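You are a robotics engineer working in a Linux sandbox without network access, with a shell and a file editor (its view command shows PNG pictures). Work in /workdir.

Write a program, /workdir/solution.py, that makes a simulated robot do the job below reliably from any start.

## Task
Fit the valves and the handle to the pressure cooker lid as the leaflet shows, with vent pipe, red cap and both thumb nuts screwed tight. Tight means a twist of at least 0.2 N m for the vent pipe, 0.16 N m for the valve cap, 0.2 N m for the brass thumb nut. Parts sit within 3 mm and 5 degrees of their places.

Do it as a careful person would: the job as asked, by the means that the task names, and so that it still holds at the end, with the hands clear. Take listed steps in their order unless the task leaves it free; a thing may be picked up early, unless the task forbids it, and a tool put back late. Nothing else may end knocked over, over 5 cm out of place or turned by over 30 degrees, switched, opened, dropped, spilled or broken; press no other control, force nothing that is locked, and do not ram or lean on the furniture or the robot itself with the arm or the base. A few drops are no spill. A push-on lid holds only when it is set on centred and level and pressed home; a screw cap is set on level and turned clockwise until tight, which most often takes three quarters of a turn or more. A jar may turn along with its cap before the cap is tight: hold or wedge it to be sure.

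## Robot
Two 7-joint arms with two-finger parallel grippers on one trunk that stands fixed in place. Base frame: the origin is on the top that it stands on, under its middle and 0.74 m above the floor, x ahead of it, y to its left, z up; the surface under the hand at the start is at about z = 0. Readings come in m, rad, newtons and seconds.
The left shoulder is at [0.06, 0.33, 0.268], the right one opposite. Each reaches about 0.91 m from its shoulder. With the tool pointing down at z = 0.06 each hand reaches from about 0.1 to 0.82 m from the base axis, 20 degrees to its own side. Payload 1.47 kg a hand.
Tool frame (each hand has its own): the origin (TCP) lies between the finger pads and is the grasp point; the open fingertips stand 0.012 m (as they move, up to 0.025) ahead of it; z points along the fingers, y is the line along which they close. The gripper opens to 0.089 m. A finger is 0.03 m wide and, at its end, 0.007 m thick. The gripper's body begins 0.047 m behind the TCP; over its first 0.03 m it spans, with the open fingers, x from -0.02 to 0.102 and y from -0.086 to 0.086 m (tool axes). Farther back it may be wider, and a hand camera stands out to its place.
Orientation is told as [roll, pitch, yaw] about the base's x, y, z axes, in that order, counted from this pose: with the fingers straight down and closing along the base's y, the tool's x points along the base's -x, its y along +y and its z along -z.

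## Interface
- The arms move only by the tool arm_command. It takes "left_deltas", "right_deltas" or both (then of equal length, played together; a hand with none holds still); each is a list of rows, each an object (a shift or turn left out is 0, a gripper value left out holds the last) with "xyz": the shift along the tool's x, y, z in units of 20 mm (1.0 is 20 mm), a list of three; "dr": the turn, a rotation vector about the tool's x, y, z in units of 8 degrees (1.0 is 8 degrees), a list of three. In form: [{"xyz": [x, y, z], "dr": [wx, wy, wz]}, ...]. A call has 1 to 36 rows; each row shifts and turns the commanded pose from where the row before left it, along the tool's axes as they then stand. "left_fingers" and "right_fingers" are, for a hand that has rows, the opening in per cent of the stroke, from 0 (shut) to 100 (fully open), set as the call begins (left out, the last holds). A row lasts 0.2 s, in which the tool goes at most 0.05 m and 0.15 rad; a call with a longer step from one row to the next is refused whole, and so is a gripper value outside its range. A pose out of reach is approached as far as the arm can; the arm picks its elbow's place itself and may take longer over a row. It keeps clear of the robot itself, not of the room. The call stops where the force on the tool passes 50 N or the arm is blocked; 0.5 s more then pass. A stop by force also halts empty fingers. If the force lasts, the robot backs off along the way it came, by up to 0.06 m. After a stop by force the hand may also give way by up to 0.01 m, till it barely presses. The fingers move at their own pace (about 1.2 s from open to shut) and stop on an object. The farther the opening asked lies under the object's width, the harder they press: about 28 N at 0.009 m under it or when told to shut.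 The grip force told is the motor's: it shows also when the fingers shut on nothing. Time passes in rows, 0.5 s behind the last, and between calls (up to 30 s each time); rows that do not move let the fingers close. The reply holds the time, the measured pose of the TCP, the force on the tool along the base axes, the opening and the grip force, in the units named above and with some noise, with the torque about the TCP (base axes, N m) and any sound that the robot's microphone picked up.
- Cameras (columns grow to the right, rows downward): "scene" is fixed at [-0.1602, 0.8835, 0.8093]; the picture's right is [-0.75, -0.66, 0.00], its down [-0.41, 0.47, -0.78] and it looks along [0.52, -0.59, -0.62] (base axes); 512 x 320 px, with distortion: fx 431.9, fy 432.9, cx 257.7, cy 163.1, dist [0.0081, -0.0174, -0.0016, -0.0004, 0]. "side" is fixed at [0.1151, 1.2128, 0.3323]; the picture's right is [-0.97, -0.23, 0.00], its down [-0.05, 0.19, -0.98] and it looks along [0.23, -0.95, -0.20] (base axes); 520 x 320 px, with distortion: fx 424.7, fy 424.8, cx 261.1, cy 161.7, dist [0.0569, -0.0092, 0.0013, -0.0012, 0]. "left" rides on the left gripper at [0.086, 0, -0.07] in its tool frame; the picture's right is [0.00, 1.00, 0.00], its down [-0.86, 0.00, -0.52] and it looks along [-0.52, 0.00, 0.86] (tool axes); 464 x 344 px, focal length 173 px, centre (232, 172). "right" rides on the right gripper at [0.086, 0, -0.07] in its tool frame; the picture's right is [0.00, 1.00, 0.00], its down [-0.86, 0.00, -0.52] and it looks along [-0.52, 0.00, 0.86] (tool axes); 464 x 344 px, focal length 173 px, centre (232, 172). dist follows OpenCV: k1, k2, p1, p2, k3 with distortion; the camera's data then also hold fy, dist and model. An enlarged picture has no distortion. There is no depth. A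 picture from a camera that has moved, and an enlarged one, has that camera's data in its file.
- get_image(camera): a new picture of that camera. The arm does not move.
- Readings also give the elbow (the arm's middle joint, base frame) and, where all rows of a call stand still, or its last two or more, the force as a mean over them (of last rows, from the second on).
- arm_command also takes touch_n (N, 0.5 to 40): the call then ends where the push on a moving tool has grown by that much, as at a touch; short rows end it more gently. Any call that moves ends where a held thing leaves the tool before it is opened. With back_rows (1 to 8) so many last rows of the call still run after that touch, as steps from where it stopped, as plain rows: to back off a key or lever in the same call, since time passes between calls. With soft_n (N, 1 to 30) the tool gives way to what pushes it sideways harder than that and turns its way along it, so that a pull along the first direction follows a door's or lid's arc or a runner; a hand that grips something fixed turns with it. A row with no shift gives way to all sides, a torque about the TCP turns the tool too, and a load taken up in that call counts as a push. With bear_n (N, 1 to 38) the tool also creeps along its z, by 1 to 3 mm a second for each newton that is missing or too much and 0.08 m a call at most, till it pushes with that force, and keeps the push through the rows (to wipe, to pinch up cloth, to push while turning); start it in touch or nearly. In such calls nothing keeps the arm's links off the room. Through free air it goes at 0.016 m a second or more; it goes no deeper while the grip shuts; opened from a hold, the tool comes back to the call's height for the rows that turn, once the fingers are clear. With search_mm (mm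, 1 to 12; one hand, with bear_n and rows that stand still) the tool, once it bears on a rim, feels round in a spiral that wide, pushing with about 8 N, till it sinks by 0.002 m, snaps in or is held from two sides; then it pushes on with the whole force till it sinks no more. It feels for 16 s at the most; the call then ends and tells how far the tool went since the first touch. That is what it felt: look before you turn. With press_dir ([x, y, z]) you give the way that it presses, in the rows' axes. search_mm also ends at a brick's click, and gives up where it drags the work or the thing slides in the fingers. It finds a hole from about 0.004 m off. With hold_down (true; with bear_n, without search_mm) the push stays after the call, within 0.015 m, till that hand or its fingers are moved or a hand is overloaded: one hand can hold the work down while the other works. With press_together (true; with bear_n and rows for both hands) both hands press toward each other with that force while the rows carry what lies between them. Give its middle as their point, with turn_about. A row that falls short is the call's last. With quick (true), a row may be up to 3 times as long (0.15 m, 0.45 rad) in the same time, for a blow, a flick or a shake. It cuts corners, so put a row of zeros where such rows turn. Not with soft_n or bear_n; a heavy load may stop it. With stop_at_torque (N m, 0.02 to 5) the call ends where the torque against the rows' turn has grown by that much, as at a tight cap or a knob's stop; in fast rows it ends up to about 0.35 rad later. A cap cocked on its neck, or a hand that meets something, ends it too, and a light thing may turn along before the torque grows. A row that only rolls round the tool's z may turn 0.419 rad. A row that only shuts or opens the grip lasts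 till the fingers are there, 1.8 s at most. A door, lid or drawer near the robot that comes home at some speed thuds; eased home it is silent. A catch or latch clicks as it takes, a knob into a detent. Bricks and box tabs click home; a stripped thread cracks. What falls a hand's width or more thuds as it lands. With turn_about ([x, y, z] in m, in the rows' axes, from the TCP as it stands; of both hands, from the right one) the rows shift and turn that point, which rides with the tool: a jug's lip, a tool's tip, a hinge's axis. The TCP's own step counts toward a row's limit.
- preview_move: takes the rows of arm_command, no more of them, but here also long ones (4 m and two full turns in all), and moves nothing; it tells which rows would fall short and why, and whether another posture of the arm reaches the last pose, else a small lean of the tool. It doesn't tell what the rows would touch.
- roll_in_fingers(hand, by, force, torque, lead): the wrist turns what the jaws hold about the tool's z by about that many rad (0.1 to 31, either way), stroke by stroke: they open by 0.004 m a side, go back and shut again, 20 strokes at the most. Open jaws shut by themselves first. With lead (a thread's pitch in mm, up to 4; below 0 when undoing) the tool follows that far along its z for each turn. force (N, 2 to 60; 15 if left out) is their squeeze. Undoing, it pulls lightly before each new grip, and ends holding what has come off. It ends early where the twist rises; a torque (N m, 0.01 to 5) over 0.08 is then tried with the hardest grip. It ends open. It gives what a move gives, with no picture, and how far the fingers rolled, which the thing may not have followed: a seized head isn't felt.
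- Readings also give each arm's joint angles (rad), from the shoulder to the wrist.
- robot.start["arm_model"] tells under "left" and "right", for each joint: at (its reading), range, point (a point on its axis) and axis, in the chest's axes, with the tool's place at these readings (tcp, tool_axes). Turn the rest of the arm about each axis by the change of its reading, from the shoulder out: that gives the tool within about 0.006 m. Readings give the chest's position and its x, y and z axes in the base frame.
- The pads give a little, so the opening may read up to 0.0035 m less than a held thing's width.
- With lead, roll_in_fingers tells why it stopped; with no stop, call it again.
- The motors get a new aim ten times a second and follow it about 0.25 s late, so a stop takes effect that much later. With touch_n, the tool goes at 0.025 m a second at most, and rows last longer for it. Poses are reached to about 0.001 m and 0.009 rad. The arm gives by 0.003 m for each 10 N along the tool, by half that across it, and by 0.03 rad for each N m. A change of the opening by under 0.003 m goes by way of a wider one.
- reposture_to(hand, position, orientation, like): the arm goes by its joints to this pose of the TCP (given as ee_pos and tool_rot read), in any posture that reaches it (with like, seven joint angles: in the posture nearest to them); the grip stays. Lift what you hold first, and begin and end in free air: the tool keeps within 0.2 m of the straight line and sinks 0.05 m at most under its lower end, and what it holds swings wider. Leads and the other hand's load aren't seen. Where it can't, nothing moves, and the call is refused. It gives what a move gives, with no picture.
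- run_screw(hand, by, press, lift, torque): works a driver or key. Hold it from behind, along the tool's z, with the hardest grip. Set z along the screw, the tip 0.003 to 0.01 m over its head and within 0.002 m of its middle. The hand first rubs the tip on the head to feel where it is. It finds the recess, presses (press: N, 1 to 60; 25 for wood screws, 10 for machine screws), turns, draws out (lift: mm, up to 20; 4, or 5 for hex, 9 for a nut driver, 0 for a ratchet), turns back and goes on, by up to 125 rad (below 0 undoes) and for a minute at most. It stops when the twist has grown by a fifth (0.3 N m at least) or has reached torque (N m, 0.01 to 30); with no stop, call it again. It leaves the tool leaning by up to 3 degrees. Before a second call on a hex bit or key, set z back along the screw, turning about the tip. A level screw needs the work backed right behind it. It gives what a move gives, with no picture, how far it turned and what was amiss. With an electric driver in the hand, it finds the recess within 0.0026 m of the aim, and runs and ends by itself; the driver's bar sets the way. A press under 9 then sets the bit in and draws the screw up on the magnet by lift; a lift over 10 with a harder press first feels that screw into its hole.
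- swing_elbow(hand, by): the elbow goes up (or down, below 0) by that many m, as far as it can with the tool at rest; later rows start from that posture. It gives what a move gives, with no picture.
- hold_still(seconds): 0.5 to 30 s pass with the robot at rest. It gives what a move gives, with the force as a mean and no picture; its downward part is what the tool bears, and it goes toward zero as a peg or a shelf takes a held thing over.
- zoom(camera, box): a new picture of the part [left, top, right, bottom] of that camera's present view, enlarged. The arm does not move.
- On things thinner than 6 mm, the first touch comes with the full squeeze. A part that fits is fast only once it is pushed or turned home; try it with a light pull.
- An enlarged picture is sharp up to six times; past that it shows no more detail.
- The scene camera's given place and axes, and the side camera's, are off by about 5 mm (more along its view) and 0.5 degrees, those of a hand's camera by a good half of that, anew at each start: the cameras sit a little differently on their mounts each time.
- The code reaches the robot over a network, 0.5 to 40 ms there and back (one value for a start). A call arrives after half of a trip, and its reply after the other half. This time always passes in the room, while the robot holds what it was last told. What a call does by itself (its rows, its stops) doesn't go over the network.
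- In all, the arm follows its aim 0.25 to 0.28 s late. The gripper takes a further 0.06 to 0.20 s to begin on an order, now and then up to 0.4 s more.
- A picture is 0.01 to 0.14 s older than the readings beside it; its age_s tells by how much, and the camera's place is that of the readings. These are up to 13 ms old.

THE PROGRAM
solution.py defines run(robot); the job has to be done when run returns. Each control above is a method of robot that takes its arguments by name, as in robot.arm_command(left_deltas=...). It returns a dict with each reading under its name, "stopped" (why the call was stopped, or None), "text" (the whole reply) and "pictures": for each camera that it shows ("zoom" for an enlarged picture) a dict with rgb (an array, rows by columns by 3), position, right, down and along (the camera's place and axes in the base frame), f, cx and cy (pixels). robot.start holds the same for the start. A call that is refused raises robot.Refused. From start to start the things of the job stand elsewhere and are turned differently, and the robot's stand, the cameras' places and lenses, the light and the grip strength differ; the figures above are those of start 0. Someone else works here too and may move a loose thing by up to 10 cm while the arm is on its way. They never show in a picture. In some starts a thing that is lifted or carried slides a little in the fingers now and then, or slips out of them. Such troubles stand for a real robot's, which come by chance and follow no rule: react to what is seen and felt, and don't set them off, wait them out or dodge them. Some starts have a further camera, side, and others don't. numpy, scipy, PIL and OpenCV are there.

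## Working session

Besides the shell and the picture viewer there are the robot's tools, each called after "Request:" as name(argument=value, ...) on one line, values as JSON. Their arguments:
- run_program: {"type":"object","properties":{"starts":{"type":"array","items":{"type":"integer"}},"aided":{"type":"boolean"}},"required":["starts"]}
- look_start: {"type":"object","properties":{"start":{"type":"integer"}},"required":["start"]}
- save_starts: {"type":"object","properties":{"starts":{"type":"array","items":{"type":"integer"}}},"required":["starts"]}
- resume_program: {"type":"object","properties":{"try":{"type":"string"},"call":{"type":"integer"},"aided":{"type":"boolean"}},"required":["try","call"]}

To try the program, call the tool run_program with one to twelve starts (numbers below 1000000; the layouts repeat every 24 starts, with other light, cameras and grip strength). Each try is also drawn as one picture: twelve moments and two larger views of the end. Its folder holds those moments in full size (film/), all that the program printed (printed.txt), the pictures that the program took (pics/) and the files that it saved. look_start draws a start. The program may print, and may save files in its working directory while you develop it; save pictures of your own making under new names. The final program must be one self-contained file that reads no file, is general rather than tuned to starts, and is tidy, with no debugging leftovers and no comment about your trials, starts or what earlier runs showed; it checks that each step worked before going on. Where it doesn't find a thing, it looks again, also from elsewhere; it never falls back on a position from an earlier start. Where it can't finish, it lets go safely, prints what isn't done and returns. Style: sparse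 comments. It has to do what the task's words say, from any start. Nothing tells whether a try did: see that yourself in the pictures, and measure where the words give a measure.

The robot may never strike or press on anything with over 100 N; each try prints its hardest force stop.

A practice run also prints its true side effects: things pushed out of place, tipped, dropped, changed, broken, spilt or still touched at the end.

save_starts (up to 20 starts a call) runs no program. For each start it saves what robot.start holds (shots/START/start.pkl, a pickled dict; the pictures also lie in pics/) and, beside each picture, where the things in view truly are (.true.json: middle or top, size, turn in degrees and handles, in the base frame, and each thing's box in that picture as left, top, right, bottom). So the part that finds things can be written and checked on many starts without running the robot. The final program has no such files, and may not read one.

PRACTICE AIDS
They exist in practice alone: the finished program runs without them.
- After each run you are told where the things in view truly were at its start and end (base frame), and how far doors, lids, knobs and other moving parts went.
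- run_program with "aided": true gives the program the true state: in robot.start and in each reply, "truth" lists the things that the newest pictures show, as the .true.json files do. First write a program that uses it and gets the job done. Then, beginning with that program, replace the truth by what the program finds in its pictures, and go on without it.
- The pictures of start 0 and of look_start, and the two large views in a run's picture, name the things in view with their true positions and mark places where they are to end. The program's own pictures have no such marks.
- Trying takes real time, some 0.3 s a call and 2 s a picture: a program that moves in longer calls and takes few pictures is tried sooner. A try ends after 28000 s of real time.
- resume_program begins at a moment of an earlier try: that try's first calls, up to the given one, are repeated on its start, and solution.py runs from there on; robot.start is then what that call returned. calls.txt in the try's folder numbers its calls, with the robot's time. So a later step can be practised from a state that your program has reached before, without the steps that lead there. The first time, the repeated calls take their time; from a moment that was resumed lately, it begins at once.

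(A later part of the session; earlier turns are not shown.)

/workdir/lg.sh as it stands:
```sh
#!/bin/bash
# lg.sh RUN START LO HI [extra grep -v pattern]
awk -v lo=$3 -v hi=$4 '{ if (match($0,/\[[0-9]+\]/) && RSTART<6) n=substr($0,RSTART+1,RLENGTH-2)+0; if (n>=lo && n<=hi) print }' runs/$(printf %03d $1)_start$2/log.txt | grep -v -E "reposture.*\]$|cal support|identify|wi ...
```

```bash
cd /workdir; cat src/e_body.py src/f_room.py
```

```text
# ---------------------------------------------------------------- the robot's body

HAND_CAMERA = Pose([0.086, 0, -0.07], about_y(np.radians(-31.1)) @ about_z(np.pi / 2))
STROKE = 0.089


def fingertip(width):
    """How far the fingertips stand ahead of the TCP."""
    return np.interp(width, [0, 0.013, 0.022, 0.031, 0.045, 0.062, 0.089],
                     [0.0243, 0.0254, 0.0254, 0.0248, 0.0235, 0.0206, 0.0124])


def beads(a, b, radius, count):
    a, b = np.array([*a, radius]), np.array([*b, radius])
    return a + np.arange(count)[:, None] / (count - 1) * (b - a)


@cache
def finger_balls(width):
    """Balls (x, y, z, r) in the tool frame that fill the fingers."""
    tip, half, out = fingertip(width), width / 2, []
    for side in -1, 1:
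        for back, r in (0.0035, 0.0035), (0.010, 0.0038), (0.018, 0.0045), (0.027, 0.006), (0.037, 0.007):
            y = side * (half + r)
            out.append(beads([r - 0.015, y, tip - back], [0.015 - r, y, tip - back], r, 5 if r < 0.005 else 3))
        for y in side * (half + 0.001), side * (half + 0.006):
            out.append(beads([-0.014, y, tip - 0.001], [0.014, y, tip - 0.001], 0.001, 7))
    return np.vstack(out)


@cache
def hand_balls(width):
    """The same for knuckles, body, camera and wrist."""
    tip, half = fingertip(width), width / 2
    out = [beads([0.086, 0, -0.072], [0.04, 0, -0.12], 0.022, 4), beads([0, 0, -0.13], [0, 0, -0.26], 0.047, 4),
           beads([-0.05, 0, -0.09], [-0.05, 0, -0.12], 0.027, 2)]
    for side in -1, 1:
        out += [beads([0, side * (half + 0.016), tip - 0.055], [0, side * (half + 0.026), tip - 0.075], 0.018, 3),
                beads([0, side * (half + 0.026), tip - 0.075], [0, side * 0.035, -0.085], 0.018, 3),
                [[0, side * 0.016, -0.087, 0.038]]]
    return np.vstack(out)


MAST = np.vstack([beads([0, 0, 0.02], [0, 0, 0.07], 0.05, 3), beads([0.03, 0, 0.1], [-0.09, 0, 0.1], 0.04, 5),
                  beads([0, 0, 0.11], [-0.17, 0, 0.75], 0.028, 18), beads([-0.17, 0, 0.8], [-0.05, 0, 0.95], 0.1, 3)])


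def placed(pose, balls):
    return np.c_[pose(balls[:, :3]), balls[:, 3]]


def ball_gap(a, b):
    return (cdist(a[:, :3], b[:, :3]) - a[:, 3:] - b[:, 3]).min()


class Chain:
    """The kinematics of an arm."""

    def __init__(self, model, chest):
        self.at, self.range = np.array(model["at"]), np.array(model["range"])
        self.points, self.axes = chest(model["point"]), unit(np.array(model["axis"]) @ chest.R.T)
        self.tool = chest @ Pose(model["tcp"], Rotation.from_matrix(np.array(model["tool_axes"]).T).as_matrix())
        self.cross = np.array([np.cross(np.eye(3), a) for a in self.axes])
        self.shoulder = self.points[0]
        foot = self.shoulder * [1, 1, 0]
        self.column = np.vstack([beads(foot + 0.02 * UP, foot + 0.28 * UP, 0.05, 11),
                                 [[*(foot - 0.03 * UP), 0.072], [*(foot + [-0.075, 0, 0.03]), 0.035]]])
        self.turret = np.array([[*(self.shoulder + 0.05 * UP), 0.14]])

    def forward(self, q):
        """The tool's pose, and a point on each joint's axis and its direction."""
        a = (np.asarray(q) - self.at)[:, None, None]
        turns = np.eye(3) + np.sin(a) * self.cross + (1 - np.cos(a)) * self.cross @ self.cross
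        R, t, points, axes = np.eye(3), np.zeros(3), [], []
        for point, axis, step in zip(self.points, self.axes, turns):
            points.append(R @ point + t)
            axes.append(R @ axis)
            R = R @ step
            t = points[-1] - R @ point
        return Pose(t, R) @ self.tool, np.array(points), np.array(axes)

    def inverse(self, goal, q=None, swivel=0.0):
        """Joints for a tool pose, near q or else with the elbow up; None if there are none."""
        away = goal.p - 0.247 * goal.axis - self.shoulder
        if np.linalg.norm(away) > 0.725:
            return None
        if q is None:
            far = np.linalg.norm(away[:2])
            q = [np.sign(self.axes[0, 2]) * heading(away), 3 * far - 1.3, swivel, 3.6 - 3.3 * far, 0, 0.9, 0]
            q[6] = self.spin_for(q, goal)
        q, free = np.array(q, float), [0, 1, 3, 4, 5, 6]
        for _ in range(30):
            pose, points, axes = self.forward(q)
            error = np.r_[goal.p - pose.p, 0.3 * cv2.Rodrigues(goal.R @ pose.R.T)[0].ravel()]
            if np.linalg.norm(error) < 3e-4:
                q = wrap(q)
                return q if ((q > self.range[:, 0] + 0.05) & (q < self.range[:, 1] - 0.05)).all() else None
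            J = np.vstack([np.cross(axes, pose.p - points).T, 0.3 * axes.T])[:, free]
            step = J.T @ np.linalg.solve(J @ J.T + 1e-4 * np.eye(6), error)
            q[free] += step * min(1, 0.5 / np.abs(step).max())
        return None

    def spin_for(self, q, goal):
        pose, _, axes = self.forward(q)
        return np.sign(axes[6] @ pose.axis) * heading(pose.R.T @ goal.R[:, 0])

    def links(self, q):
        """The tool's pose and balls for the upper arm and for the forearm."""
        pose, (shoulder, _, upper, elbow, wrist, _, flange), axes = self.forward(q)
        up, out = unit(upper - shoulder), axes[4] * np.sign(axes[4] @ (wrist - elbow))
        axes = axes * np.sign(axes[0, 2])
        bend, root = shoulder + 0.07 * axes[1], wrist - 0.24 * out
        upper_arm = [beads(bend, bend + 0.1 * up, 0.052, 3), beads(shoulder + 0.16 * up, elbow, 0.052, 4)]
        forearm = [beads(elbow - 0.065 * axes[3], root - 0.04 * axes[3], 0.05, 3),
                   beads(root, wrist - 0.12 * out, 0.046, 3),
                   beads(wrist - 0.09 * out - 0.04 * axes[5], wrist - 0.06 * axes[5], 0.042, 3),
                   beads(wrist, flange - 0.097 * pose.axis, 0.044, 3)]
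        return pose, np.vstack(upper_arm), np.vstack(forearm)


# ---------------------------------------------------------------- what stands where

class Thing:
    def __init__(self, kind, pose):
        self.kind, self.pose = kind, pose
        self.shape = BOARD if kind == "board" else SHAPES[kind]

    @property
    def middle(self):
        return self.pose(self.shape.middle)


class Room:
    def __init__(self):
        self.map, self.views = TableMap(), []
        self.table, self.half, self.walls = Pose(), np.ones(2), []
        self.lid = self.leaflet = None
        self.loose, self.last_seen = [], {}
        self.on_lid = dict(ON_LID)

    def read_map(self):
        """Takes lid and leaflet from the map; tells whether they were plain to see."""
        if self.map.sure.sum() * self.map.CELL ** 2 < 0.1:
            return False
        lid_rating, lid = self.map.lid()
        leaflet_rating, self.leaflet = self.map.leaflet(lid)
        self.lid = Pose(lid)
        self.add_view()
        return min(lid_rating, leaflet_rating) > 1.5

    def add_view(self, view=None):
        """Brings leaflet and walls up to date; only the side that the leaflet faces is taken to be open."""
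        if view:
            self.map.add(view)
            self.views.append(view)
        fit = refine(self.views[-8:], LEAFLET, self.leaflet, np.array([0.02, 0.02, 0, 0, 0, 0.08]),
                     reaches=(12, 8, 5, 3, 2))
        if np.linalg.norm(fit.p - self.leaflet.p) < 0.04:
            self.leaflet = fit
        self.table, self.half = self.map.outline()
        self.walls = []
        for k, side in (0, -1), (0, 1), (1, -1), (1, 1):
            normal = side * self.table.R[:, k]
            behind = normal @ self.leaflet.R[:, 1]
            edge = max(normal @ self.table.p + self.half[k], 0.06 * normal[0] + 0.33 * abs(normal[1]) + 0.07)
            if behind > -0.7:
                self.walls.append((normal, edge + (-0.005 if behind > 0.7 else 0.08)))

    def on_table(self, P, inset=0.0):
        return (np.abs(self.table.inverse()(P)[..., :2]) < self.half - inset).all(-1)

    def solids(self, skip=()):
        out = [(t.shape, t.pose) for t in self.loose if t not in skip]
        if self.lid:
            out += [(LID, self.lid)] + [(s, self.lid @ p) for name, (s, p) in self.on_lid.items() if name not in skip]
        return out

    def gap_to_things(self, balls, skip=()):
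        """The gap from balls to the table and all on it but the leaflet."""
        gap = (balls[:, 2] - balls[:, 3]).min()
        if gap < 0.16:
            for shape, pose in self.solids(skip):
                near = np.linalg.norm(balls[:, :3] - pose(shape.middle), axis=1) - balls[:, 3] < shape.reach + gap
                if near.any():
                    gap = min(gap, (shape.distance((balls[near, :3] - pose.p) @ pose.R) - balls[near, 3]).min())
        return gap

    def gap_to_leaflet(self, balls):
        if self.leaflet is None:
            return (balls[:, 2] - balls[:, 3]).min() - 0.19
        return (LEAFLET.distance(self.leaflet.inverse()(balls[:, :3])) - balls[:, 3]).min()

    def gap_to_walls(self, balls):
        return min([(offset - balls[:, :3] @ normal - balls[:, 3]).min() for normal, offset in self.walls] + [1.0])

    def level(self, spot):
        """The height of what a part would rest on there."""
        if np.linalg.norm((spot - self.lid.p)[:2]) < LID.radius:
            return LID.height
        for board in (t for t in self.loose if t.kind == "board"):
            local = board.pose.inverse()(spot)[:2]
            under = ((local > BOARD.low[:, :2]) & (local < BOARD.high[:, :2])).all(1)
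            if under.any():
                return BOARD.high[under, 2].max()
        return 0.0


    def levels(self, spot, kind):
        level = self.level(spot)
        return sorted({level, WASHER_ON_BOARD[2]}) if kind == "washer" and level < LID.height else [level]

    def forget(self, thing):
        self.loose = [other for other in self.loose if other is not thing]
        self.last_seen[thing.kind] = thing.middle

    def free_spots(self, near, reach, shoulders, skip=()):
        """Places on the table with room round them; first those near a point and handy for one of the shoulders."""
        x, y = np.meshgrid(np.arange(0.1, 0.8, 0.02), np.arange(-0.8, 0.8, 0.02))
        spots = np.c_[x.ravel(), y.ravel(), np.zeros(x.size)]
        gap = np.min([shape.distance(pose.inverse()(spots + 0.004 * UP)) for shape, pose in self.solids(skip)], axis=0)
        free = (self.on_table(spots, reach + 0.07) & (gap > reach + 0.03) & (np.hypot(x, y).ravel() > reach + 0.15)
                & (LEAFLET.distance(self.leaflet.inverse()(spots)) > reach + 0.06))
        away = cdist(spots[:, :2], np.array(shoulders)[:, :2])
        cost = (np.linalg.norm((spots - near)[:, :2], axis=1) + 3 * np.maximum(0, reach + 0.07 - gap)
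                + 5 * np.maximum(0, np.abs(away - 0.43) - 0.13).min(1))
        picked = []
        for spot in spots[free][np.argsort(cost[free])]:
            if all(np.linalg.norm(spot - other) > 0.07 for other in picked):
                picked.append(spot)
        return picked
```

```bash
cd /workdir; head -40 runs/017_start22/log.txt | cut -c1-200; ./lg.sh 17 5 140 150; grep -E "^ +\[(14[4-9]|23[4-9]|39[0-9]|40[0-9])\]" runs/017_start5/log.txt | cut -c1-170
```

```text
      truth {'oker lid': ([285, 224, 30], 0), 'e washer': ([242, -15, 18], 0), ' plunger': ([121, 43, 11], 0), 'd handle': ([344, 435, 25], 0), 'ent pipe': ([199, -197, 20], 0), 'alve cap': ([173, -16
   [1] t=4 r reposture {} p=[ 423.69 -118.37  360.09] w=88.9 F=[0.1, -0.2, -0.2] M=[-0.04, 0.03, 0.02]
   [2] t=8 l reposture {} p=[305.19 199.29 256.99] w=88.8 F=[0.6, 0.1, -0.6] M=[-0.01, 0.01, -0.03]
      truth {'e weight': ([61, -102, 19], 0)}
 [4] lid rim=0.64 support=0.84 p=[287.36 221.66  -0.  ] yaw=89.7
   [5] t=13 l reposture {} p=[290.77 217.04 210.18] w=88.8 F=[0.0, -0.3, -1.5] M=[0.04, 0.02, 0.03]
 [7] cal support=0.71 d=[-5.8   2.72  5.96]
   [8] t=15 l reposture {} p=[232.25 272.05 289.43] w=88.8 F=[-0.3, -1.0, -0.7] M=[-0.02, 0.01, 0.04]
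 [10] cal support=0.91 d=[-5.6   3.07  3.47]
 [10] SETBACK why=refused: it found no way there; nothing moved
   [11] t=18 l reposture {} p=[347.63 359.35 351.02] w=88.8 F=[-0.6, 0.9, -0.4] M=[0.02, 0.02, -0.01]
   [12] t=20 l reposture {} p=[423.63 541.45 359.72] w=88.8 F=[-0.2, 0.5, -0.3] M=[-0.01, 0.02, 0.01]
   [13] t=22 r reposture {} p=[413.39  62.63 325.59] w=88.9 F=[0.1, 0.0, -0.8] M=[-0.01, -0.04, -0.04]
   [14] t=24 r reposture {} p=[313.59 237.23 256.49] w=88.9 F=[0.5, 0.0, 0.4] M=[-0.02, 0.01, 0.01]
 [16] lid rim=0.71 support=0.65 p=[286.04 220.89   0.  ] yaw=86.51
   [17] t=29 r reposture {} p=[413.23  63.61 325.76] w=88.9 F=[-0.2, 0.0, 0.9] M=[0.0, 0.02, 0.01]
   [18] t=30 r reposture {} p=[ 424.13 -118.89  360.26] w=88.9 F=[-0.7, 0.0, 0.6] M=[0.02, -0.03, -0.03]
   [19] t=32 l reposture {} p=[410.93 343.45 248.82] w=88.8 F=[0.7, 0.0, -1.4] M=[-0.04, 0.01, 0.0]
   [20] t=33 l reposture {} p=[292.63 219.25 129.82] w=88.8 F=[0.1, 0.1, 0.0] M=[0.01, 0.02, -0.01]
 [22] cal support=0.68 d=[-7.11  4.1   1.93]
   [23] t=36 l reposture {} p=[233.94 274.09 289.5 ] w=88.8 F=[0.4, 0.4, 0.8] M=[-0.03, -0.01, 0.01]
 [25] cal support=0.91 d=[-7.26  1.    3.7 ]
 [25] SETBACK why=refused: it found no way there; nothing moved
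   [26] t=39 l reposture {} p=[319.96 480.58 360.52] w=88.8 F=[0.1, 0.3, 0.1] M=[-0.01, 0.01, 0.01]
   [27] t=40 r reposture {} p=[409.13  70.91 326.46] w=88.9 F=[0.4, 0.4, -0.1] M=[0.0, 0.0, -0.01]
   [28] t=42 r reposture {} p=[300.93 248.51 254.96] w=88.9 F=[0.4, 0.1, -0.8] M=[0.01, 0.0, -0.02]
 [30] lid rim=0.7 support=0.69 p=[284.68 225.66   0.  ] yaw=89.48
   [31] t=46 r reposture {} p=[410.63  69.88 326.82] w=88.9 F=[0.2, 0.5, -0.2] M=[0.03, -0.01, -0.01]
   [32] t=48 r reposture {} p=[ 423.33 -119.22  359.62] w=88.9 F=[0.1, -1.4, -0.2] M=[0.01, 0.04, -0.03]
   [33] t=50 l reposture {} p=[288.46 221.88 209.02] w=88.8 F=[0.3, -0.2, 0.2] M=[0.0, -0.04, 0.04]
 [35] cal support=0.69 d=[-3.19 -0.45  4.61]
   [36] t=52 l reposture {} p=[229.97 276.   250.07] w=88.8 F=[0.1, -0.3, 0.6] M=[0.03, 0.03, 0.02]
 [38] cal support=0.89 d=[-2.98 -1.02  4.15]
 [38] SETBACK why=refused: it found no way there; nothing moved
   [39] t=55 l reposture {} p=[319.24 480.81 360.15] w=88.8 F=[0.4, 0.3, -0.4] M=[-0.02, 0.01, 0.0]
   [40] t=56 r reposture {} p=[410.13  73.68 327.72] w=88.9 F=[-0.1, 0.1, 0.6] M=[0.04, 0.0, 0.0]
   [41] t=57 r reposture {} p=[299.63 253.28 256.12] w=88.9 F=[0.5, 1.6, 0.2] M=[0.0, 0.0, 0.01]
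 [43] lid rim=0.71 support=0.79 p=[287.01 225.62   0.  ] yaw=87.85
   [44] t=62 r reposture {} p=[411.62  72.43 328.41] w=88.9 F=[-0.3, -0.7, 0.0] M=[0.03, 0.05, 0.02]
   [45] t=63 r reposture {} p=[ 423.92 -118.67  359.51] w=88.9 F=[0.2, 0.2, -0.2] M=[0.02, 0.01, 0.01]
 [140] t=182 r {'touch_n': 2} p=[ 98.85 160.12 30.71] w=26.6 F=[-0.1, -0.3, 0.3] STOP15 touch
 [141] t=184 r {'right_fingers': 47.8} p=[ 98.85 160.02 30.61] w=42.1 F=[-0.7, 0.6, -0.2]
 [142] t=185 r {} p=[ 98.95 160.72 100.71] w=42.1 F=[0.3, -0.6, 0.8]
 [148] examine vent pipe merit=1.21 d=[-0.75 0.14 -0.02] axis=[0. 0. 1.] views=2
 [148] examine 
 [148] plan side=right cost=0.9 place=direct
 [148] SETBACK why=refused: it found no way there; nothing moved
   [146] t=191 r reposture {} p=[169.53 102.02 117.08] w=42.1 F=[-0.4, 0.7, 0.3] M=[-0.04, -0.02, 0.01]
 [148] examine vent pipe merit=1.21 d=[-0.75  0.14 -0.02] axis=[0. 0. 1.] views=2
 [148] examine 
 [148] plan side=right cost=0.9 place=direct
 [148] SETBACK why=refused: it found no way there; nothing moved
   [149] t=195 r reposture {} p=[367.27 131.83 256.07] w=42.1 F=[0.2, 0.1, -0.3] M=[0.02, 0.05, -0.04]
   [234] t=382 r reposture {} p=[271.06  32.44 360.79] w=40.3 F=[-0.2, 0.0, 0.2] M=[0.03, 0.01, 0.05]
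   [235] t=386 l reposture {} p=[  55.43 -121.01  109.29] w=25.7 F=[0.0, 0.3, -0.4] M=[0.01, 0.02, 0.01]
 [237] examine cap merit=1.1 d=[-1.51 -4.03  0.  ] axis=[-0.76 -0.65  0.  ] views=2
 [237] examine 
 [237] plan side=left cost=1.21 place=[ 0.18 -0.02  0.  ]
   [238] t=391 r reposture {} p=[270.66  33.74 360.49] w=40.3 F=[-0.4, -0.4, -0.8] M=[-0.03, 0.01, -0.01]
 [238] SETBACK why=refused: it found no way there; nothing moved
   [239] t=394 r reposture {} p=[ 423.46 -119.16  359.79] w=40.3 F=[0.4, 0.1, 1.5] M=[0.0, 0.01, -0.01]
   [390] t=710 r reposture {} p=[255.92 275.21 105.38] w=42.2 F=[0.3, -0.5, 0.8] M=[-0.01, -0.01, 0.0]
   [393] t=713 r reposture {} p=[247.53 262.66 104.75] w=42.2 F=[-0.1, 0.6, -0.1] M=[0.02, -0.03, 0.0]
 [395] examine nut merit=1.09 d=[-5.91  2.75 -5.8 ] axis=[ 0. -0.  1.] views=2
 [395] examine 
 [395] plan side=right cost=3.17 place=direct
   [396] t=718 l reposture {} p=[423.3  120.5  360.12] w=39.2 F=[0.1, 0.0, -0.3] M=[0.0, 0.01, -0.03]
 [396] SETBACK why=refused: it found no way there; nothing moved
   [397] t=721 l reposture {} p=[480.3  328.9  359.92] w=39.2 F=[-0.1, 0.2, -0.6] M=[0.01, 0.0, 0.02]
   [398] t=724 r reposture {} p=[361.77 134.06 256.56] w=42.2 F=[0.3, 0.6, -0.8] M=[-0.01, 0.03, 0.0]
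 [400] lid rim=0.91 support=0.89 p=[341.62 113.73   0.  ] yaw=37.83
   [401] t=738 r reposture {} p=[261.42 309.24  99.33] w=42.2 F=[-0.8, 0.4, 0.7] M=[0.0, 0.0, 0.01]
   [404] t=742 r reposture {} p=[258.29 295.5   99.49] w=42.2 F=[0.1, -1.7, 0.4] M=[0.0, -0.02, -0.01]
 [406] examine nut merit=1.15 d=[-0.16 -0.4  -0.  ] axis=[ 0. -0.  1.] views=2
 [406] examine 
 [406] plan side=right cost=3.22 place=direct
   [407] t=747 l reposture {} p=[423.7  121.3  360.12] w=39.2 F=[0.1, 0.3, 0.9] M=[0.01, 0.02, -0.02]
 [407] SETBACK why=refused: it found no way there; nothing moved
   [408] t=750 l reposture {} p=[479.4  329.   360.02] w=39.2 F=[1.2, -0.1, 0.3] M=[-0.02, 0.04, -0.01]
   [409] t=753 r reposture {} p=[356.42 139.14 256.72] w=42.2 F=[0.0, 0.5, 0.6] M=[0.07, 0.0, -0.02]
```

```bash
cd /workdir; W=230 ./lg.sh 17 17 76 160 | cut -c1-230
```

```text
 [76] ===== step=washer real=142
 [83] examine washer merit=1.28 d=[-2.92 4.42 -0.47] axis=[ 0. -0. 1.] views=2
 [83] examine 
 [83] plan side=right cost=0.6 place=direct
 [84] t=104 r {'right_fingers': 46.4} p=[ 522.62 -476.39 109.06] w=41.5 F=[0.4, -0.5, -1.0]
 [86] t=108 r {'touch_n': 5} p=[ 546.02 -384.09 52.96] w=41.5 F=[0.1, -1.0, -0.1]
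 [88] take washer support=0.95 d=[-0.12 -0.46 0. ] p=[ 545.15 -384.21 17.43]
 [89] t=110 r {} p=[ 545.47 -383.83 45.56] w=41.5 F=[0.3, 1.1, 0.4]
 [90] t=111 r {'touch_n': 4} p=[ 544.27 -384.63 41.66] w=41.5 F=[0.1, 0.4, -0.2]
 [91] t=112 r {} p=[ 545.47 -384.53 41.76] w=41.5 F=[0.2, -1.0, 0.1]
 truth {'e washer': ([545, -385, 18], 0)}
 [92] t=113 r {'right_fingers': 0.0} p=[ 545.47 -384.43 41.66] w=25.6 F=[-0.4, 0.4, 0.3]
 [94] load support=0.89 free=[0 1] d=[ 0.17 0.25 -0. ] tilt=[ 0. -0. -0.]
 truth {'e washer': ([546, -384, 88], 0)}
 [95] t=115 r {} p=[ 545.85 -383.54 112.57] w=25.6 F=[-0.2, -0.1, -0.3]
 truth {'e washer': ([323, -326, 38], 0)}
 [96] t=118 r reposture {} p=[ 322.45 -324.44 103.37] w=0.0 F=[-0.3, -0.2, 0.0] stopped (right hand): the held thing left the tool; the commanded pose is now the measured one
 [96] SETBACK why=the washer is no longer in the fingers
 [97] t=119 r {} p=[ 322.25 -324.54 173.77] w=0.0 F=[-0.6, -0.2, 1.0]
 [100] lid rim=0.97 support=0.9 p=[ 321.43 -250.96 0. ] yaw=139.6
 [156] SETBACK why=the washer can't be found
 [160] lid rim=0.98 support=0.83 p=[ 320.94 -250.1 0. ] yaw=140.54
```

```bash
cd /workdir; W=200 ./lg.sh 17 9 205 345 "examine $" | cut -c1-200
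```

```text
 [205] inspect merit=0.91 p=[-0.99 -0.05 2.3 ] tilt=1.11 other=0.51
 [205] inspect 
 [205] align d=[ 0.68 -0.72 0. ] turn=0.0 p=[ 417.04 -149.28 0. ] yaw=130.24
 [205] ===== step=handle real=623
 [214] examine handle merit=1.19 d=[ 2.88 -2.06 0. ] axis=[ 0. -0. 1.] views=2
 [214] plan side=right cost=0.08 place=direct
 [216] t=451 r {'right_fingers': 47.1} p=[173.17 29.31 126.89] w=41.7 F=[-0.9, 0.2, 0.3]
 [217] t=454 r {'touch_n': 5} p=[173.87 30.71 81.89] w=41.7 F=[-0.7, -0.4, -0.4]
 [219] take handle support=0.9 d=[-0.26 0.54 0. ] p=[173.28 30.59 24.6 ]
 [220] t=456 r {} p=[173.27 31.3 75.23] w=41.7 F=[0.8, -0.9, 0.3]
 [221] t=457 r {'touch_n': 4} p=[173.27 30.2 57.63] w=41.7 F=[-0.4, 0.6, 0.7]
 truth {'d handle': ([173, 30, 25], 0)}
 [222] t=458 r {'right_fingers': 0.0} p=[173.17 29.9 57.43] w=25.9 F=[0.4, -0.3, 1.0]
 truth {'d handle': ([174, 30, 25], 0)}
 truth {'d handle': ([173, 30, 25], 0)}
 [224] load support=0.89 free=[0 1] d=[-0.22 -0.13 0. ] tilt=[-0. 0. -0.]
 truth {'d handle': ([174, 30, 96], 0)}
 [225] t=461 r {} p=[173.04 29.71 128.76] w=25.9 F=[0.2, 0.5, -0.4]
 truth {'d handle': ([444, -127, 115], 0)}
 [228] mark vent pipe support=0.8 d=[0.26 1.07 0. ]
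 [229] mark cap support=0.89 d=[-1.5 0.01 -0. ]
 [229] align d=[-1.34 1.38 -0. ] turn=1.16 p=[ 415.69 -147.9 -0. ] yaw=131.4
 [230] load support=0.83 free=[0 1] d=[ 1.59 0.09 -0. ] tilt=[ 0. 0. -0.]
 [230] load support=0.84 free=[0 1 2 4] d=[ 5.79 0.09 -2.34] tilt=[ 0. 0.23 -0. ]
 [230] SLID shift=1.59 tilt=0.23
 truth {'d handle': ([439, -119, 85], 0)}
 [231] t=467 r {} p=[ 439.41 -119.94 117.78] w=25.9 F=[0.2, -0.7, 2.9]
 truth {'d handle': ([437, -120, 85], 0)}
 [232] t=468 r {} p=[ 437.11 -120.84 117.88] w=25.9 F=[-0.2, -1.2, 0.2]
 truth {'d handle': ([437, -119, 85], 0)}
 [233] t=468 r {} p=[ 437.41 -119.84 117.78] w=25.9 F=[-0.2, 0.5, -0.6]
 truth {'d handle': ([438, -120, 85], 0)}
 [234] t=469 r {} p=[ 438.31 -120.44 117.88] w=25.9 F=[-0.8, 0.1, -0.1]
 truth {'d handle': ([437, -119, 85], 0)}
 [235] t=470 r {} p=[ 437.51 -120.14 117.78] w=25.9 F=[-0.1, -0.1, 0.4]
 [235] above part=[ 0.5 -0.06 26.16]
 [236] t=471 r {'touch_n': 3} p=[ 437.41 -119.84 117.78] w=25.9 F=[-1.0, -0.3, 3.4] STOP2 touch
 [236] height part=[ 0.79 -0.12 26.16]
 truth {'d handle': ([438, -119, 85], 0)}
 [237] t=472 r {'bear_n': 6} p=[ 437.61 -119.74 117.78] w=25.9 F=[0.0, 0.5, 2.5]
 [237] height part=[ 0.73 -0.34 26.16]
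 truth {'d handle': ([436, -118, 85], 0), 'ent pipe': ([408, -221, 59], 0)}
 [238] t=488 r {'bear_n': 10, 'search_mm': 4} p=[ 436.41 -118.84 117.08] w=25.9 F=[0.5, -1.0, 6.3] the right tool went since the first touch: [-0.001, 0.0, -0.0]
 [240] load support=0.82 free=[1 2 4] d=[-0. 0.04 -0.82] tilt=[ 0. 0.01 -0. ]
 [240] height part=[ 2.57 0.26 26.01]
 truth {'d handle': ([436, -120, 111], 0)}
 [241] t=491 r {} p=[ 436.57 -120.74 142.21] w=25.9 F=[-0.1, -0.2, -1.8]
 truth {'d handle': ([436, -120, 110], 0)}
 [243] mark vent pipe support=0.8 d=[ 0.26 -0.4 -0. ]
 [244] mark cap support=0.91 d=[-0.04 -0.12 -0. ]
 [244] align d=[ 0.1 -0.25 0. ] turn=0.02 p=[ 415.79 -148.15 -0. ] yaw=131.42
 [245] load support=0.79 free=[0 1] d=[ 5.09 -0. -0. ] tilt=[-0. -0. -0.]
 [245] load support=0.68 free=[0 1 2 4] d=[ 9.95 0. -2.97] tilt=[ 0. -3.67 0. ]
 [245] SLID shift=5.09 tilt=3.67
 [245] SETBACK why=the handle has slid in the fingers
 truth {'d handle': ([350, 66, 104], 2)}
 [246] SETBACK why=refused: it found no way there; nothing moved
 truth {'d handle': ([192, 209, 92], 3)}
 truth {'d handle': ([192, 210, 92], 3)}
 [249] load support=0.43 free=[0 1] d=[1.39 0.18 0. ] tilt=[ 0. -0. 0.]
 [249] load support=0.47 free=[0 1 2 4] d=[1.35 0.2 1.95] tilt=[ 0. -6.79 -0. ]
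 [249] SLID shift=1.4 tilt=6.79
 truth {'d handle': ([195, 209, 92], 3)}
 [250] t=501 r {'touch_n': 4} p=[194.11 208.45 123.56] w=26.1 F=[3.1, 0.7, -1.4] STOP1 touch
 truth {'d handle': ([194, 209, 91], 3)}
 [251] t=502 r {'touch_n': 2} p=[193.41 207.55 123.06] w=26.1 F=[1.1, -0.9, -1.7] STOP2 touch
 truth {'d handle': ([197, 209, 25], 0)}
 [252] t=503 r {'right_fingers': 47.1} p=[192.81 208.55 123.86] w=42.5 F=[0.5, 0.6, -0.6]
 [253] t=504 r {} p=[192.91 208.45 152.46] w=42.5 F=[-0.2, 0.1, 0.4] right hand out of reach, approached as far as the arm can: row 2 (row 2: the arm would meet the other arm; short by 0.007 m and 0.0
 [260] lid rim=0.92 support=0.89 p=[ 417.24 -147.84 0. ] yaw=131.22
 [270] examine handle merit=1.25 d=[ 18.68 -10.24 -14.15] axis=[-0. -0. 1.] views=2
 [270] plan side=right cost=0.97 place=direct
 [273] t=549 r {'touch_n': 5} p=[195.99 206.69 80.47] w=42.5 F=[-0.5, -0.1, 0.3]
 [275] take handle support=0.88 d=[-0.58 0.81 0. ] p=[196.23 208.59 24.6 ]
 [276] t=551 r {} p=[196.78 208.75 76.48] w=42.5 F=[-0.1, 0.3, -0.7]
 [277] t=553 r {'touch_n': 4} p=[196.48 208.55 56.88] w=42.5 F=[-0.6, -0.3, -0.9]
 truth {'d handle': ([198, 208, 25], 0)}
 [278] t=554 r {'right_fingers': 0.0} p=[196.58 208.65 57.38] w=26.0 F=[0.9, 0.9, -0.3]
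 truth {'d handle': ([198, 209, 25], 0)}
 [280] load support=0.88 free=[0 1] d=[-0.94 0.05 0. ] tilt=[-0. 0. 0.]
 truth {'d handle': ([195, 208, 96], 0)}
 [281] t=556 r {} p=[193.91 208.01 127.05] w=26.0 F=[0.2, -0.3, 0.2]
 truth {'d handle': ([195, 208, 95], 0)}
 [282] SETBACK why=refused: it found no way there; nothing moved
 [283] SETBACK why=refused: it found no way there; nothing moved
 [283] SETBACK why=refused: it found no way there; nothing moved
 [283] SETBACK why=refused: it found no way there; nothing moved
 truth {'d handle': ([160, 220, 96], 1)}
 [286] load support=0.77 free=[0 1] d=[ 0.2 -0.45 -0. ] tilt=[ 0. 0. -0.]
 [286] load support=0.82 free=[0 1 2 4] d=[ 0. -0.27 -2.07] tilt=[ 0. 1.92 -0. ]
 truth {'d handle': ([160, 220, 37], 0)}
 [287] t=570 r {'touch_n': 4} p=[161.74 220.55 69.48] w=26.0 F=[0.0, 0.6, -0.7]
 truth {'d handle': ([158, 219, 26], 0)}
 [288] t=574 r {'touch_n': 2} p=[159.24 219.25 57.68] w=26.0 F=[1.5, -0.4, -0.9] STOP17 touch
 truth {'d handle': ([158, 219, 25], 0)}
 [289] t=576 r {'right_fingers': 47.1} p=[159.34 219.45 57.68] w=42.0 F=[-0.1, 0.9, 0.7]
 [290] t=577 r {} p=[160.14 219.55 126.88] w=42.3 F=[-0.1, 0.4, -0.6]
 [298] lid rim=0.91 support=0.87 p=[ 417.31 -148.08 0. ] yaw=131.05
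 [308] examine handle merit=1.22 d=[ 0.29 -0.36 -0.1 ] axis=[0. 0. 1.] views=2
 [308] plan side=right cost=2.28 place=direct
 [310] t=622 r {'touch_n': 5} p=[159.1 219.78 82.01] w=42.7 F=[0.2, 0.5, 0.2]
 [312] take handle support=0.83 d=[-0.22 0.71 0. ] p=[158.78 219.24 24.6 ]
 [313] t=624 r {} p=[159.36 219.3 75.47] w=42.3 F=[-0.3, 0.3, -0.3]
 [314] t=626 r {'touch_n': 4} p=[157.56 218.7 56.67] w=42.1 F=[-0.2, 0.8, 0.3]
 [315] t=626 r {} p=[158.96 219.1 58.37] w=42.1 F=[-0.3, 0.2, 0.1]
 [316] t=627 r {} p=[158.96 219.2 57.07] w=42.1 F=[0.5, -0.2, 0.0]
 [317] t=629 r {'right_fingers': 0.0} p=[158.96 219.2 57.27] w=25.9 F=[-0.2, 0.7, 1.9]
 [319] load support=0.86 free=[0 1] d=[-0.67 -0.09 0. ] tilt=[ 0. 0. -0.]
 truth {'d handle': ([158, 219, 94], 0)}
 [320] t=631 r {} p=[160.17 219.56 126.69] w=25.9 F=[-0.6, 0.0, -0.7]
 truth {'d handle': ([354, 71, 110], 0)}
 truth {'d handle': ([444, -126, 114], 0)}
 truth {'d handle': ([444, -125, 114], 0)}
 [325] mark vent pipe support=0.82 d=[-1.09 -0.25 0. ]
 [326] mark cap support=0.92 d=[-1.73 -0.16 0. ]
 [326] align d=[-1.56 -0.03 -0. ] turn=0.24 p=[ 415.74 -148.11 0. ] yaw=131.29
 [327] load support=0.86 free=[0 1] d=[ 0.43 0.01 -0. ] tilt=[ 0. 0. -0.]
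 [327] load support=0.89 free=[0 1 2 4] d=[ 0.14 0.01 -0.35] tilt=[ 0. 1.38 -0. ]
 truth {'d handle': ([441, -125, 87], 0)}
 [328] t=640 r {} p=[ 439.96 -123.65 119.75] w=25.9 F=[-0.6, 0.4, -1.6]
 truth {'d handle': ([444, -126, 87], 0)}
 [329] t=641 r {} p=[ 442.16 -124.45 119.55] w=25.9 F=[0.5, 0.4, -0.1]
 truth {'d handle': ([443, -127, 88], 0)}
 [330] t=642 r {} p=[ 441.46 -125.35 120.35] w=25.9 F=[-0.1, 0.3, -0.8]
 truth {'d handle': ([444, -125, 87], 0)}
 [331] t=643 r {} p=[ 442.46 -124.25 119.05] w=25.9 F=[-0.2, -0.1, -1.6]
 truth {'d handle': ([443, -125, 88], 0)}
 [332] t=643 r {} p=[ 441.26 -123.95 120.45] w=25.9 F=[0.1, -0.5, -0.6]
 [332] above part=[ 0.4 -0.14 26.68]
 truth {'d handle': ([443, -126, 61], 0)}
 [333] t=647 r {'touch_n': 3} p=[ 441.16 -124.35 93.65] w=25.9 F=[-0.2, -0.1, 0.1] STOP15 touch
 [333] height part=[ 0.28 0.31 -0.12]
 [333] height part=[ 0.28 0.31 -0.12]
 truth {'d handle': ([443, -125, 61], 0)}
 [335] load support=0.88 free=[1 2 4] d=[ 0. -0.04 -2.04] tilt=[-0. 0.39 0. ]
 [335] height part=[0.27 0.39 2.11]
 truth {'d handle': ([442, -126, 61], 0)}
 [336] t=649 r {'right_fingers': 43.8} p=[ 441.27 -124.7 93.44] w=39.4 F=[0.6, 0.4, -0.5]
 [337] t=651 r {} p=[ 442.87 -125.9 164.04] w=39.4 F=[-0.3, 0.0, -0.1]
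 [343] inspect merit=0.94 p=[-0.94 0.48 -1.01] tilt=0.93 other=0.78
 [343] inspect 
 [343] align d=[ 0.26 -1.02 -0. ] turn=0.0 p=[ 416. -149.13 -0. ] yaw=131.29
 [343] ===== step=first thumb nut real=963
```

```bash
cd /workdir; W=170 ./lg.sh 17 9 343 580 "examine $|inspect $" | grep -v "truth.*nut.*: .*XXX" | cut -c1-170 | awk 'NR<=175'
```

```text
 [343] inspect merit=0.94 p=[-0.94 0.48 -1.01] tilt=0.93 other=0.78
 [343] align d=[ 0.26 -1.02 -0. ] turn=0.0 p=[ 416. -149.13 -0. ] yaw=131.29
 [343] ===== step=first thumb nut real=963
 [351] examine nut merit=1.16 d=[0.88 0.51 0. ] axis=[ 0. -0. 1.] views=2
 [351] plan side=left cost=0.0 place=direct
 [353] t=680 l {'touch_n': 5} p=[150.07 -70.79 48.54] w=41.3 F=[0.8, -0.4, -0.1]
 [355] take nut support=0.76 d=[-0.13 0.18 -0. ] p=[150.54 -70.48 7.45]
 [356] t=682 l {} p=[151.33 -70.05 40.46] w=41.3 F=[0.9, 0.6, 0.0]
 [357] t=683 l {} p=[150.33 -69.75 41.76] w=41.3 F=[-0.4, 0.6, 0.4]
 [358] t=684 l {'touch_n': 4} p=[151.93 -71.25 29.76] w=41.3 F=[-0.2, -0.4, -0.2]
 [359] t=685 l {} p=[149.73 -70.95 29.96] w=41.3 F=[0.2, -0.2, 0.1]
 [360] t=686 l {} p=[149.93 -70.75 30.96] w=41.3 F=[0.0, -0.6, 0.4]
 [361] t=688 l {'left_fingers': 0.0} p=[149.93 -70.85 30.96] w=25.7 F=[-0.1, -0.5, 0.0]
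 [363] load support=0.77 free=[0 1] d=[0.04 0.02 0. ] tilt=[-0. 0. -0.]
 truth {'humb nut1': ([150, -69, 77], 0)}
 [364] t=690 l {} p=[149.65 -68.71 100.69] w=25.7 F=[0.0, 0.2, -0.9]
 truth {'humb nut1': ([150, -68, 146], 0)}
 truth {'humb nut1': ([311, -179, 153], 3)}
 truth {'humb nut1': ([500, -190, 97], 0)}
 truth {'humb nut1': ([499, -191, 98], 0)}
 [372] mark stud 1 support=0.86 d=[0.5 1.64 0. ]
 [372] align d=[0.5 1.64 0. ] turn=0.0 p=[ 416.5 -147.49 0. ] yaw=131.29
 [372] load support=0.73 free=[0 1] d=[ 0.02 -0.06 0. ] tilt=[ 0. 0. -0.]
 [372] load support=0.76 free=[0 1 2 4] d=[-1.72 0.04 1.64] tilt=[-0. -4.37 -0. ]
 truth {'humb nut1': ([499, -188, 70], 0)}
 [373] t=702 l {} p=[ 499.1 -187.39 93.38] w=25.7 F=[0.6, 0.1, -0.5]
 truth {'humb nut1': ([499, -189, 70], 1)}
 [374] t=703 l {} p=[ 498.7 -188.69 94.08] w=25.7 F=[1.1, 0.3, -0.2]
 truth {'humb nut1': ([499, -190, 69], 0)}
 [375] t=704 l {} p=[ 499.4 -189.19 92.48] w=25.7 F=[1.1, 0.2, -0.4]
 [375] above part=[-0.37 0.3 25.02]
 truth {'humb nut1': ([500, -190, 65], 1)}
 [376] t=705 l {'touch_n': 3} p=[ 499.8 -189.49 88.58] w=25.7 F=[0.6, 0.5, -0.2] STOP4 touch
 [376] height part=[-0.86 0.17 21.12]
 truth {'humb nut1': ([499, -190, 63], 1)}
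 [377] t=706 l {'bear_n': 6} p=[ 499.2 -189.59 86.48] w=25.7 F=[0.2, 3.3, 1.1]
 [377] height part=[-0.48 0.65 19.02]
 truth {'oker lid': ([415, -147, 30], 0), 'e washer': ([407, -221, 38], 0), ' plunger': ([340, -146, 50], 0), 'd handle': ([441, -125, 61], 0), 'ent pipe': ([407, -221, 5
 [378] t=721 l {'bear_n': 10, 'search_mm': 4} p=[ 499.4 -189.29 77.68] w=25.1 F=[-0.7, 0.3, 0.2] the left tool went since the first touch: [-0.0, 0.0, -0.0] STOP2 it sank
 [380] load support=0.43 free=[1 2 4] d=[-0. -0.05 -2.92] tilt=[-0. 0.5 0. ]
 [380] height part=[-1.54 0.36 13.25]
 truth {'d handle': ([440, -123, 61], 0), 'humb nut1': ([498, -188, 55], 0)}
 [381] t=786 l roll_in_f {'by': 31, 'force': 15, 'torque': 0.3, 'lead': 1.0} p=[ 498.38 -187.33 74.97] w=37.8 F=[-1.3, -0.2, 0.3] fingers rolled: 18.675 strokes: 7
 truth {'humb nut1': ([498, -188, 52], 0)}
 [382] t=846 l roll_in_f {'by': 31, 'force': 15, 'torque': 0.3, 'lead': 1.0} p=[ 498.18 -187.03 73.67] w=37.8 F=[0.1, -0.5, -0.3] fingers rolled: 15.708 strokes: 6
 truth {'humb nut1': ([498, -188, 51], 0)}
 [383] t=882 l roll_in_f {'by': 31, 'force': 15, 'torque': 0.3, 'lead': 1.0} p=[ 497.78 -187.23 72.17] w=37.8 F=[0.6, 0.3, -1.0] fingers rolled: 3.979 strokes: 4 stopped:
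 [384] t=884 l {} p=[ 497.88 -187.43 143.87] w=37.8 F=[-0.1, -0.7, 1.0]
 [390] inspect merit=0.87 p=[ 1.06 -0.04 8.53] tilt=0.7 other=0.47
 [390] align d=[-0.67 0.82 0. ] turn=0.0 p=[ 415.83 -146.67 0. ] yaw=131.29
 [390] ===== step=second thumb nut real=1245
 [403] examine nut merit=1.17 d=[ 0.08 0.06 -0. ] axis=[-0. -0. 1.] views=2
 [403] plan side=right cost=0.0 place=direct
 [405] t=922 r {'touch_n': 5} p=[319.97 109.49 47.22] w=39.4 F=[0.8, 0.0, 0.1]
 [407] take nut support=0.84 d=[-0.26 0.23 -0. ] p=[320.04 108.68 7.45]
 [408] t=924 r {} p=[320.25 107.8 41.43] w=39.4 F=[-0.3, 0.2, -0.2]
 [409] t=924 r {} p=[319.55 109.1 41.53] w=39.4 F=[0.2, -0.2, -0.5]
 [410] t=925 r {'touch_n': 4} p=[320.85 108.6 30.93] w=39.4 F=[0.5, -0.6, -0.2]
 [411] t=926 r {} p=[319.65 108.6 29.53] w=39.4 F=[-0.9, 0.7, -0.2]
 [412] t=928 r {'right_fingers': 0.0} p=[319.75 108.6 29.53] w=24.9 F=[-0.3, -0.7, 0.6]
 [414] load support=0.78 free=[0 1] d=[ 0.01 -0.03 0. ] tilt=[ 0. 0. -0.]
 truth {'humb nut': ([320, 109, 79], 0)}
 [415] t=930 r {} p=[320.19 109.09 101.41] w=24.9 F=[-0.6, 0.4, -1.1]
 truth {'humb nut': ([386, -60, 97], 1)}
 truth {'humb nut': ([386, -59, 97], 1)}
 [418] mark stud 2 support=0.96 d=[-1.89 -0.18 -0. ]
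 [418] align d=[-1.89 -0.18 -0. ] turn=0.0 p=[ 413.95 -146.85 -0. ] yaw=131.29
 [418] load support=0.76 free=[0 1] d=[-0.01 0.06 0. ] tilt=[ 0. 0. -0.]
 [418] load support=0.81 free=[0 1 2 4] d=[-2.84 0.05 2.46] tilt=[ 0. -1.92 0. ]
 truth {'humb nut': ([383, -58, 70], 0)}
 [419] t=934 r {} p=[383.31 -58.83 92.41] w=24.9 F=[0.4, 0.3, -0.9]
 truth {'humb nut': ([384, -59, 70], 1)}
 [420] t=935 r {} p=[383.71 -59.73 92.21] w=24.9 F=[0.5, 0.6, -0.1]
 [420] above part=[-0.12 0.03 26.18]
 truth {'humb nut': ([384, -59, 57], 0)}
 [421] t=937 r {'touch_n': 3} p=[383.81 -60.13 80.01] w=24.9 F=[0.5, 1.0, 0.5] STOP7 touch
 [421] height part=[-0.51 0.24 13.98]
 [421] height part=[-0.51 0.24 13.98]
 [423] load support=0.81 free=[1 2 4] d=[0. 0.02 0.04] tilt=[-0. 0.84 0. ]
 [423] height part=[-0.67 0.2 13.6 ]
 truth {'humb nut': ([384, -59, 55], 0)}
 [424] t=1000 r roll_in_f {'by': 31, 'force': 15, 'torque': 0.3, 'lead': 1.0} p=[383.44 -60.1 77.37] w=37.7 F=[0.4, 0.6, 0.1] fingers rolled: 17.628 strokes: 7
 truth {'oker lid': ([424, -162, 30], 0), 'e washer': ([415, -236, 38], 0), ' plunger': ([350, -158, 50], 0), 'd handle': ([450, -139, 61], 0), 'ent pipe': ([414, -236, 5
 [425] t=1060 r roll_in_f {'by': 31, 'force': 15, 'torque': 0.3, 'lead': 1.0} p=[369.54 -66.8 74.87] w=86.0 F=[-4.5, 3.1, -2.7] fingers rolled: 12.566 strokes: 5
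 [426] t=1064 r roll_in_f {'by': 31, 'force': 15, 'torque': 0.3, 'lead': 1.0} p=[373.44 -70.5 83.67] w=0.0 F=[-0.3, 0.0, -0.5] fingers rolled: 0.0 strokes: 0 stopped: the
 [427] t=1065 r {'right_fingers': 43.0} p=[373.24 -70.3 84.27] w=37.8 F=[-0.9, 0.8, 1.0]
 [428] t=1066 r {} p=[373.34 -70.8 153.47] w=38.0 F=[-0.6, 0.2, 0.5]
 [434] inspect merit=0.3 p=[-3.36 -1.5 6.31] tilt=0.79 other=0.26
 [437] lid rim=0.96 support=0.87 p=[ 424.23 -162. 0. ] yaw=130.0
 [443] inspect merit=0.92 p=[ 0.43 -0.15 9.12] tilt=0.92 other=0.56
 [446] lid rim=0.95 support=0.86 p=[ 423.86 -162.22 0. ] yaw=129.98
 [450] t=1115 l {'left_fingers': 46.4} p=[396.24 -73.99 146.01] w=41.1 F=[1.4, 0.3, -0.3]
 [451] t=1118 l {'touch_n': 5} p=[395.84 -73.99 93.41] w=41.1 F=[-0.7, -0.7, 0.3]
 [453] take nut support=0.69 d=[0.05 0.33 0. ] p=[396.02 -73.36 53.07]
 [454] t=1119 l {} p=[396.32 -73.63 86.75] w=41.1 F=[0.0, -0.7, 0.3]
 [455] t=1120 l {'touch_n': 4} p=[396.32 -73.83 76.35] w=41.1 F=[-0.2, 0.3, -0.8]
 [456] t=1122 l {'left_fingers': 0.0} p=[396.22 -73.93 76.35] w=26.1 F=[-0.3, -0.4, 0.1]
 truth {'oker lid': ([425, -163, 30], 0), 'e washer': ([415, -237, 38], 0), ' plunger': ([350, -159, 50], 0), 'd handle': ([450, -140, 61], 0), 'ent pipe': ([414, -237, 5
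 [457] t=1188 l roll_in_f {'by': -31, 'force': 30, 'lead': -1.0} p=[397.32 -75.03 80.05] w=38.9 F=[0.2, -0.1, -0.4] fingers rolled: -15.882 strokes: 6
 truth {'oker lid': ([437, -175, 30], 0), 'e washer': ([423, -249, 38], 0), ' plunger': ([363, -168, 50], 0), 'd handle': ([464, -154, 61], 0), 'ent pipe': ([423, -248, 5
 [458] t=1249 l roll_in_f {'by': -31, 'force': 30, 'lead': -1.0} p=[399.52 -70.13 86.95] w=0.0 F=[-0.3, 0.8, 0.8] fingers rolled: -6.283 strokes: 3 stopped: the grip shut
 [459] t=1251 l {} p=[398.72 -69.23 155.75] w=0.0 F=[1.0, 0.9, 0.5]
 [459] SETBACK why=the nut is no longer in the fingers
 [463] lid rim=0.95 support=0.87 p=[ 437.01 -175.93 0. ] yaw=126.89
 [508] examine nut merit=1.17 d=[12.26 2.95 12.63] axis=[-0. -0. 1.] views=2
 [508] plan side=left cost=0.02 place=direct
 [512] t=1335 l {'left_fingers': 46.4} p=[414.09 -85.39 149.85] w=40.7 F=[0.5, 0.4, -0.3]
 [513] t=1337 l {'touch_n': 5} p=[412.59 -86.29 96.65] w=40.7 F=[0.6, 0.2, 0.2]
 [515] take nut support=0.71 d=[ 0. 0.5 -0. ] p=[413.5 -85.32 56.58]
 [516] t=1339 l {} p=[413.64 -85.8 91. ] w=40.7 F=[-0.3, -0.6, 0.2]
 [517] t=1340 l {'touch_n': 4} p=[413.54 -84.6 78.7 ] w=40.7 F=[-0.5, -1.1, 0.5]
 [518] t=1341 l {} p=[414.04 -85.6 79.6 ] w=40.7 F=[-0.3, 0.0, 0.6]
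 truth {'e washer': ([424, -249, 38], 0)}
 [519] t=1342 l {'left_fingers': 0.0} p=[413.84 -85.6 79.5 ] w=25.1 F=[-1.0, -0.7, 0.1]
 [521] load support=0.77 free=[0 1] d=[0.02 0.04 0. ] tilt=[-0. 0. 0.]
 truth {'oker lid': ([433, -164, 72], 17), 'e washer': ([419, -237, 62], 17), ' plunger': ([362, -164, 102], 17), 'd handle': ([463, -151, 105], 17), 'ent pipe': ([421, -
 [522] t=1345 l {} p=[413.75 -85.83 149.16] w=25.1 F=[1.0, -0.8, -9.1]
 truth {'oker lid': ([435, -170, 55], 10), 'e washer': ([422, -243, 53], 10), ' plunger': ([363, -166, 81], 10), 'd handle': ([465, -153, 87], 10), 'ent pipe': ([423, -24
 truth {'oker lid': ([435, -169, 54], 9), 'e washer': ([422, -243, 52], 9), ' plunger': ([363, -166, 80], 9), 'd handle': ([464, -152, 86], 9), 'ent pipe': ([423, -246, 7
 [525] mark stud 2 support=0.35 d=[12.46 -2.12 0. ]
 [525] SETBACK why=the stud 2 is not where it was
 truth {'oker lid': ([430, -154, 97], 28), 'e washer': ([417, -225, 76], 28), ' plunger': ([362, -162, 132], 28), 'd handle': ([463, -145, 128], 28), 'ent pipe': ([421, -
 [526] t=1349 l {} p=[414.76 -86.55 190.03] w=25.1 F=[-0.4, 1.9, -5.8]
 truth {'oker lid': ([375, -47, 30], 0), 'e washer': ([368, -121, 38], 0), ' plunger': ([301, -46, 50], 0), 'd handle': ([400, -23, 61], 0), 'ent pipe': ([368, -121, 59],
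 [527] t=1352 l reposture {} p=[342.26 38.55 105.83] w=0.0 F=[0.0, 0.8, 0.0] stopped (left hand): the held thing left the tool; the commanded pose is now the measured one
 [527] SETBACK why=the nut is no longer in the fingers
 [531] lid rim=0.16 support=0.46 p=[365. -82.75 0. ] yaw=18.16
 [536] lid rim=0.25 support=0.36 p=[403.01 -77.77 0. ] yaw=132.52
 [541] lid rim=0.9 support=0.84 p=[374.6 -47.33 0. ] yaw=131.83
 [556] examine nut merit=0.82 d=[-2.84 -9.34 15.64] axis=[-0.08 -0.42 0.9 ] views=2
 [556] plan side=right cost=1.33 place=direct
 [563] t=1437 r {'right_fingers': 46.4} p=[341.95 31.57 150.54] w=40.6 F=[-0.2, 0.8, -0.3]
 [564] t=1439 r {'touch_n': 5} p=[342.65 30.97 111.74] w=40.6 F=[0.7, 0.4, 0.0]
 [566] take nut support=0.45 d=[-0.74 -1.04 -0. ] p=[343.3 40.72 59.59]
 [567] t=1441 r {} p=[341.81 32.57 107.84] w=40.6 F=[0.0, -0.1, 0.7]
 [568] t=1442 r {} p=[342.61 31.17 106.84] w=40.6 F=[-0.2, -0.3, -0.6]
 [569] t=1442 r {} p=[341.61 31.77 107.84] w=40.6 F=[0.2, 0.1, 0.2]
 [570] t=1444 r {'touch_n': 4} p=[341.71 31.67 80.04] w=40.6 F=[-1.2, 0.5, -0.9]
 [571] t=1446 r {'right_fingers': 0.0} p=[341.61 31.57 80.14] w=26.4 F=[-0.5, -0.7, -0.4]
 [573] load support=0.48 free=[0 1] d=[ 0.31 -0.34 0.05] tilt=[-0. -0. 0.]
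 truth {'oker lid': ([373, -38, 70], 16), 'e washer': ([366, -112, 59], 16), ' plunger': ([301, -44, 97], 16), 'd handle': ([401, -23, 104], 16), 'ent pipe': ([368, -117,
 [574] t=1448 r {} p=[342.29 29.06 148.23] w=25.3 F=[0.4, -2.6, -8.5]
 truth {'oker lid': ([378, -25, 30], 0), 'e washer': ([366, -99, 38], 0), ' plunger': ([303, -21, 50], 0), 'd handle': ([404, -3, 61], 0), 'ent pipe': ([366, -99, 59], 0)
 [575] t=1449 r reposture {} p=[344.19 31.66 154.13] w=0.1 F=[1.0, -0.2, -0.4] stopped (right hand): the held thing left the tool; the commanded pose is now the measured 
 [575] SETBACK why=the nut is no longer in the fingers
```

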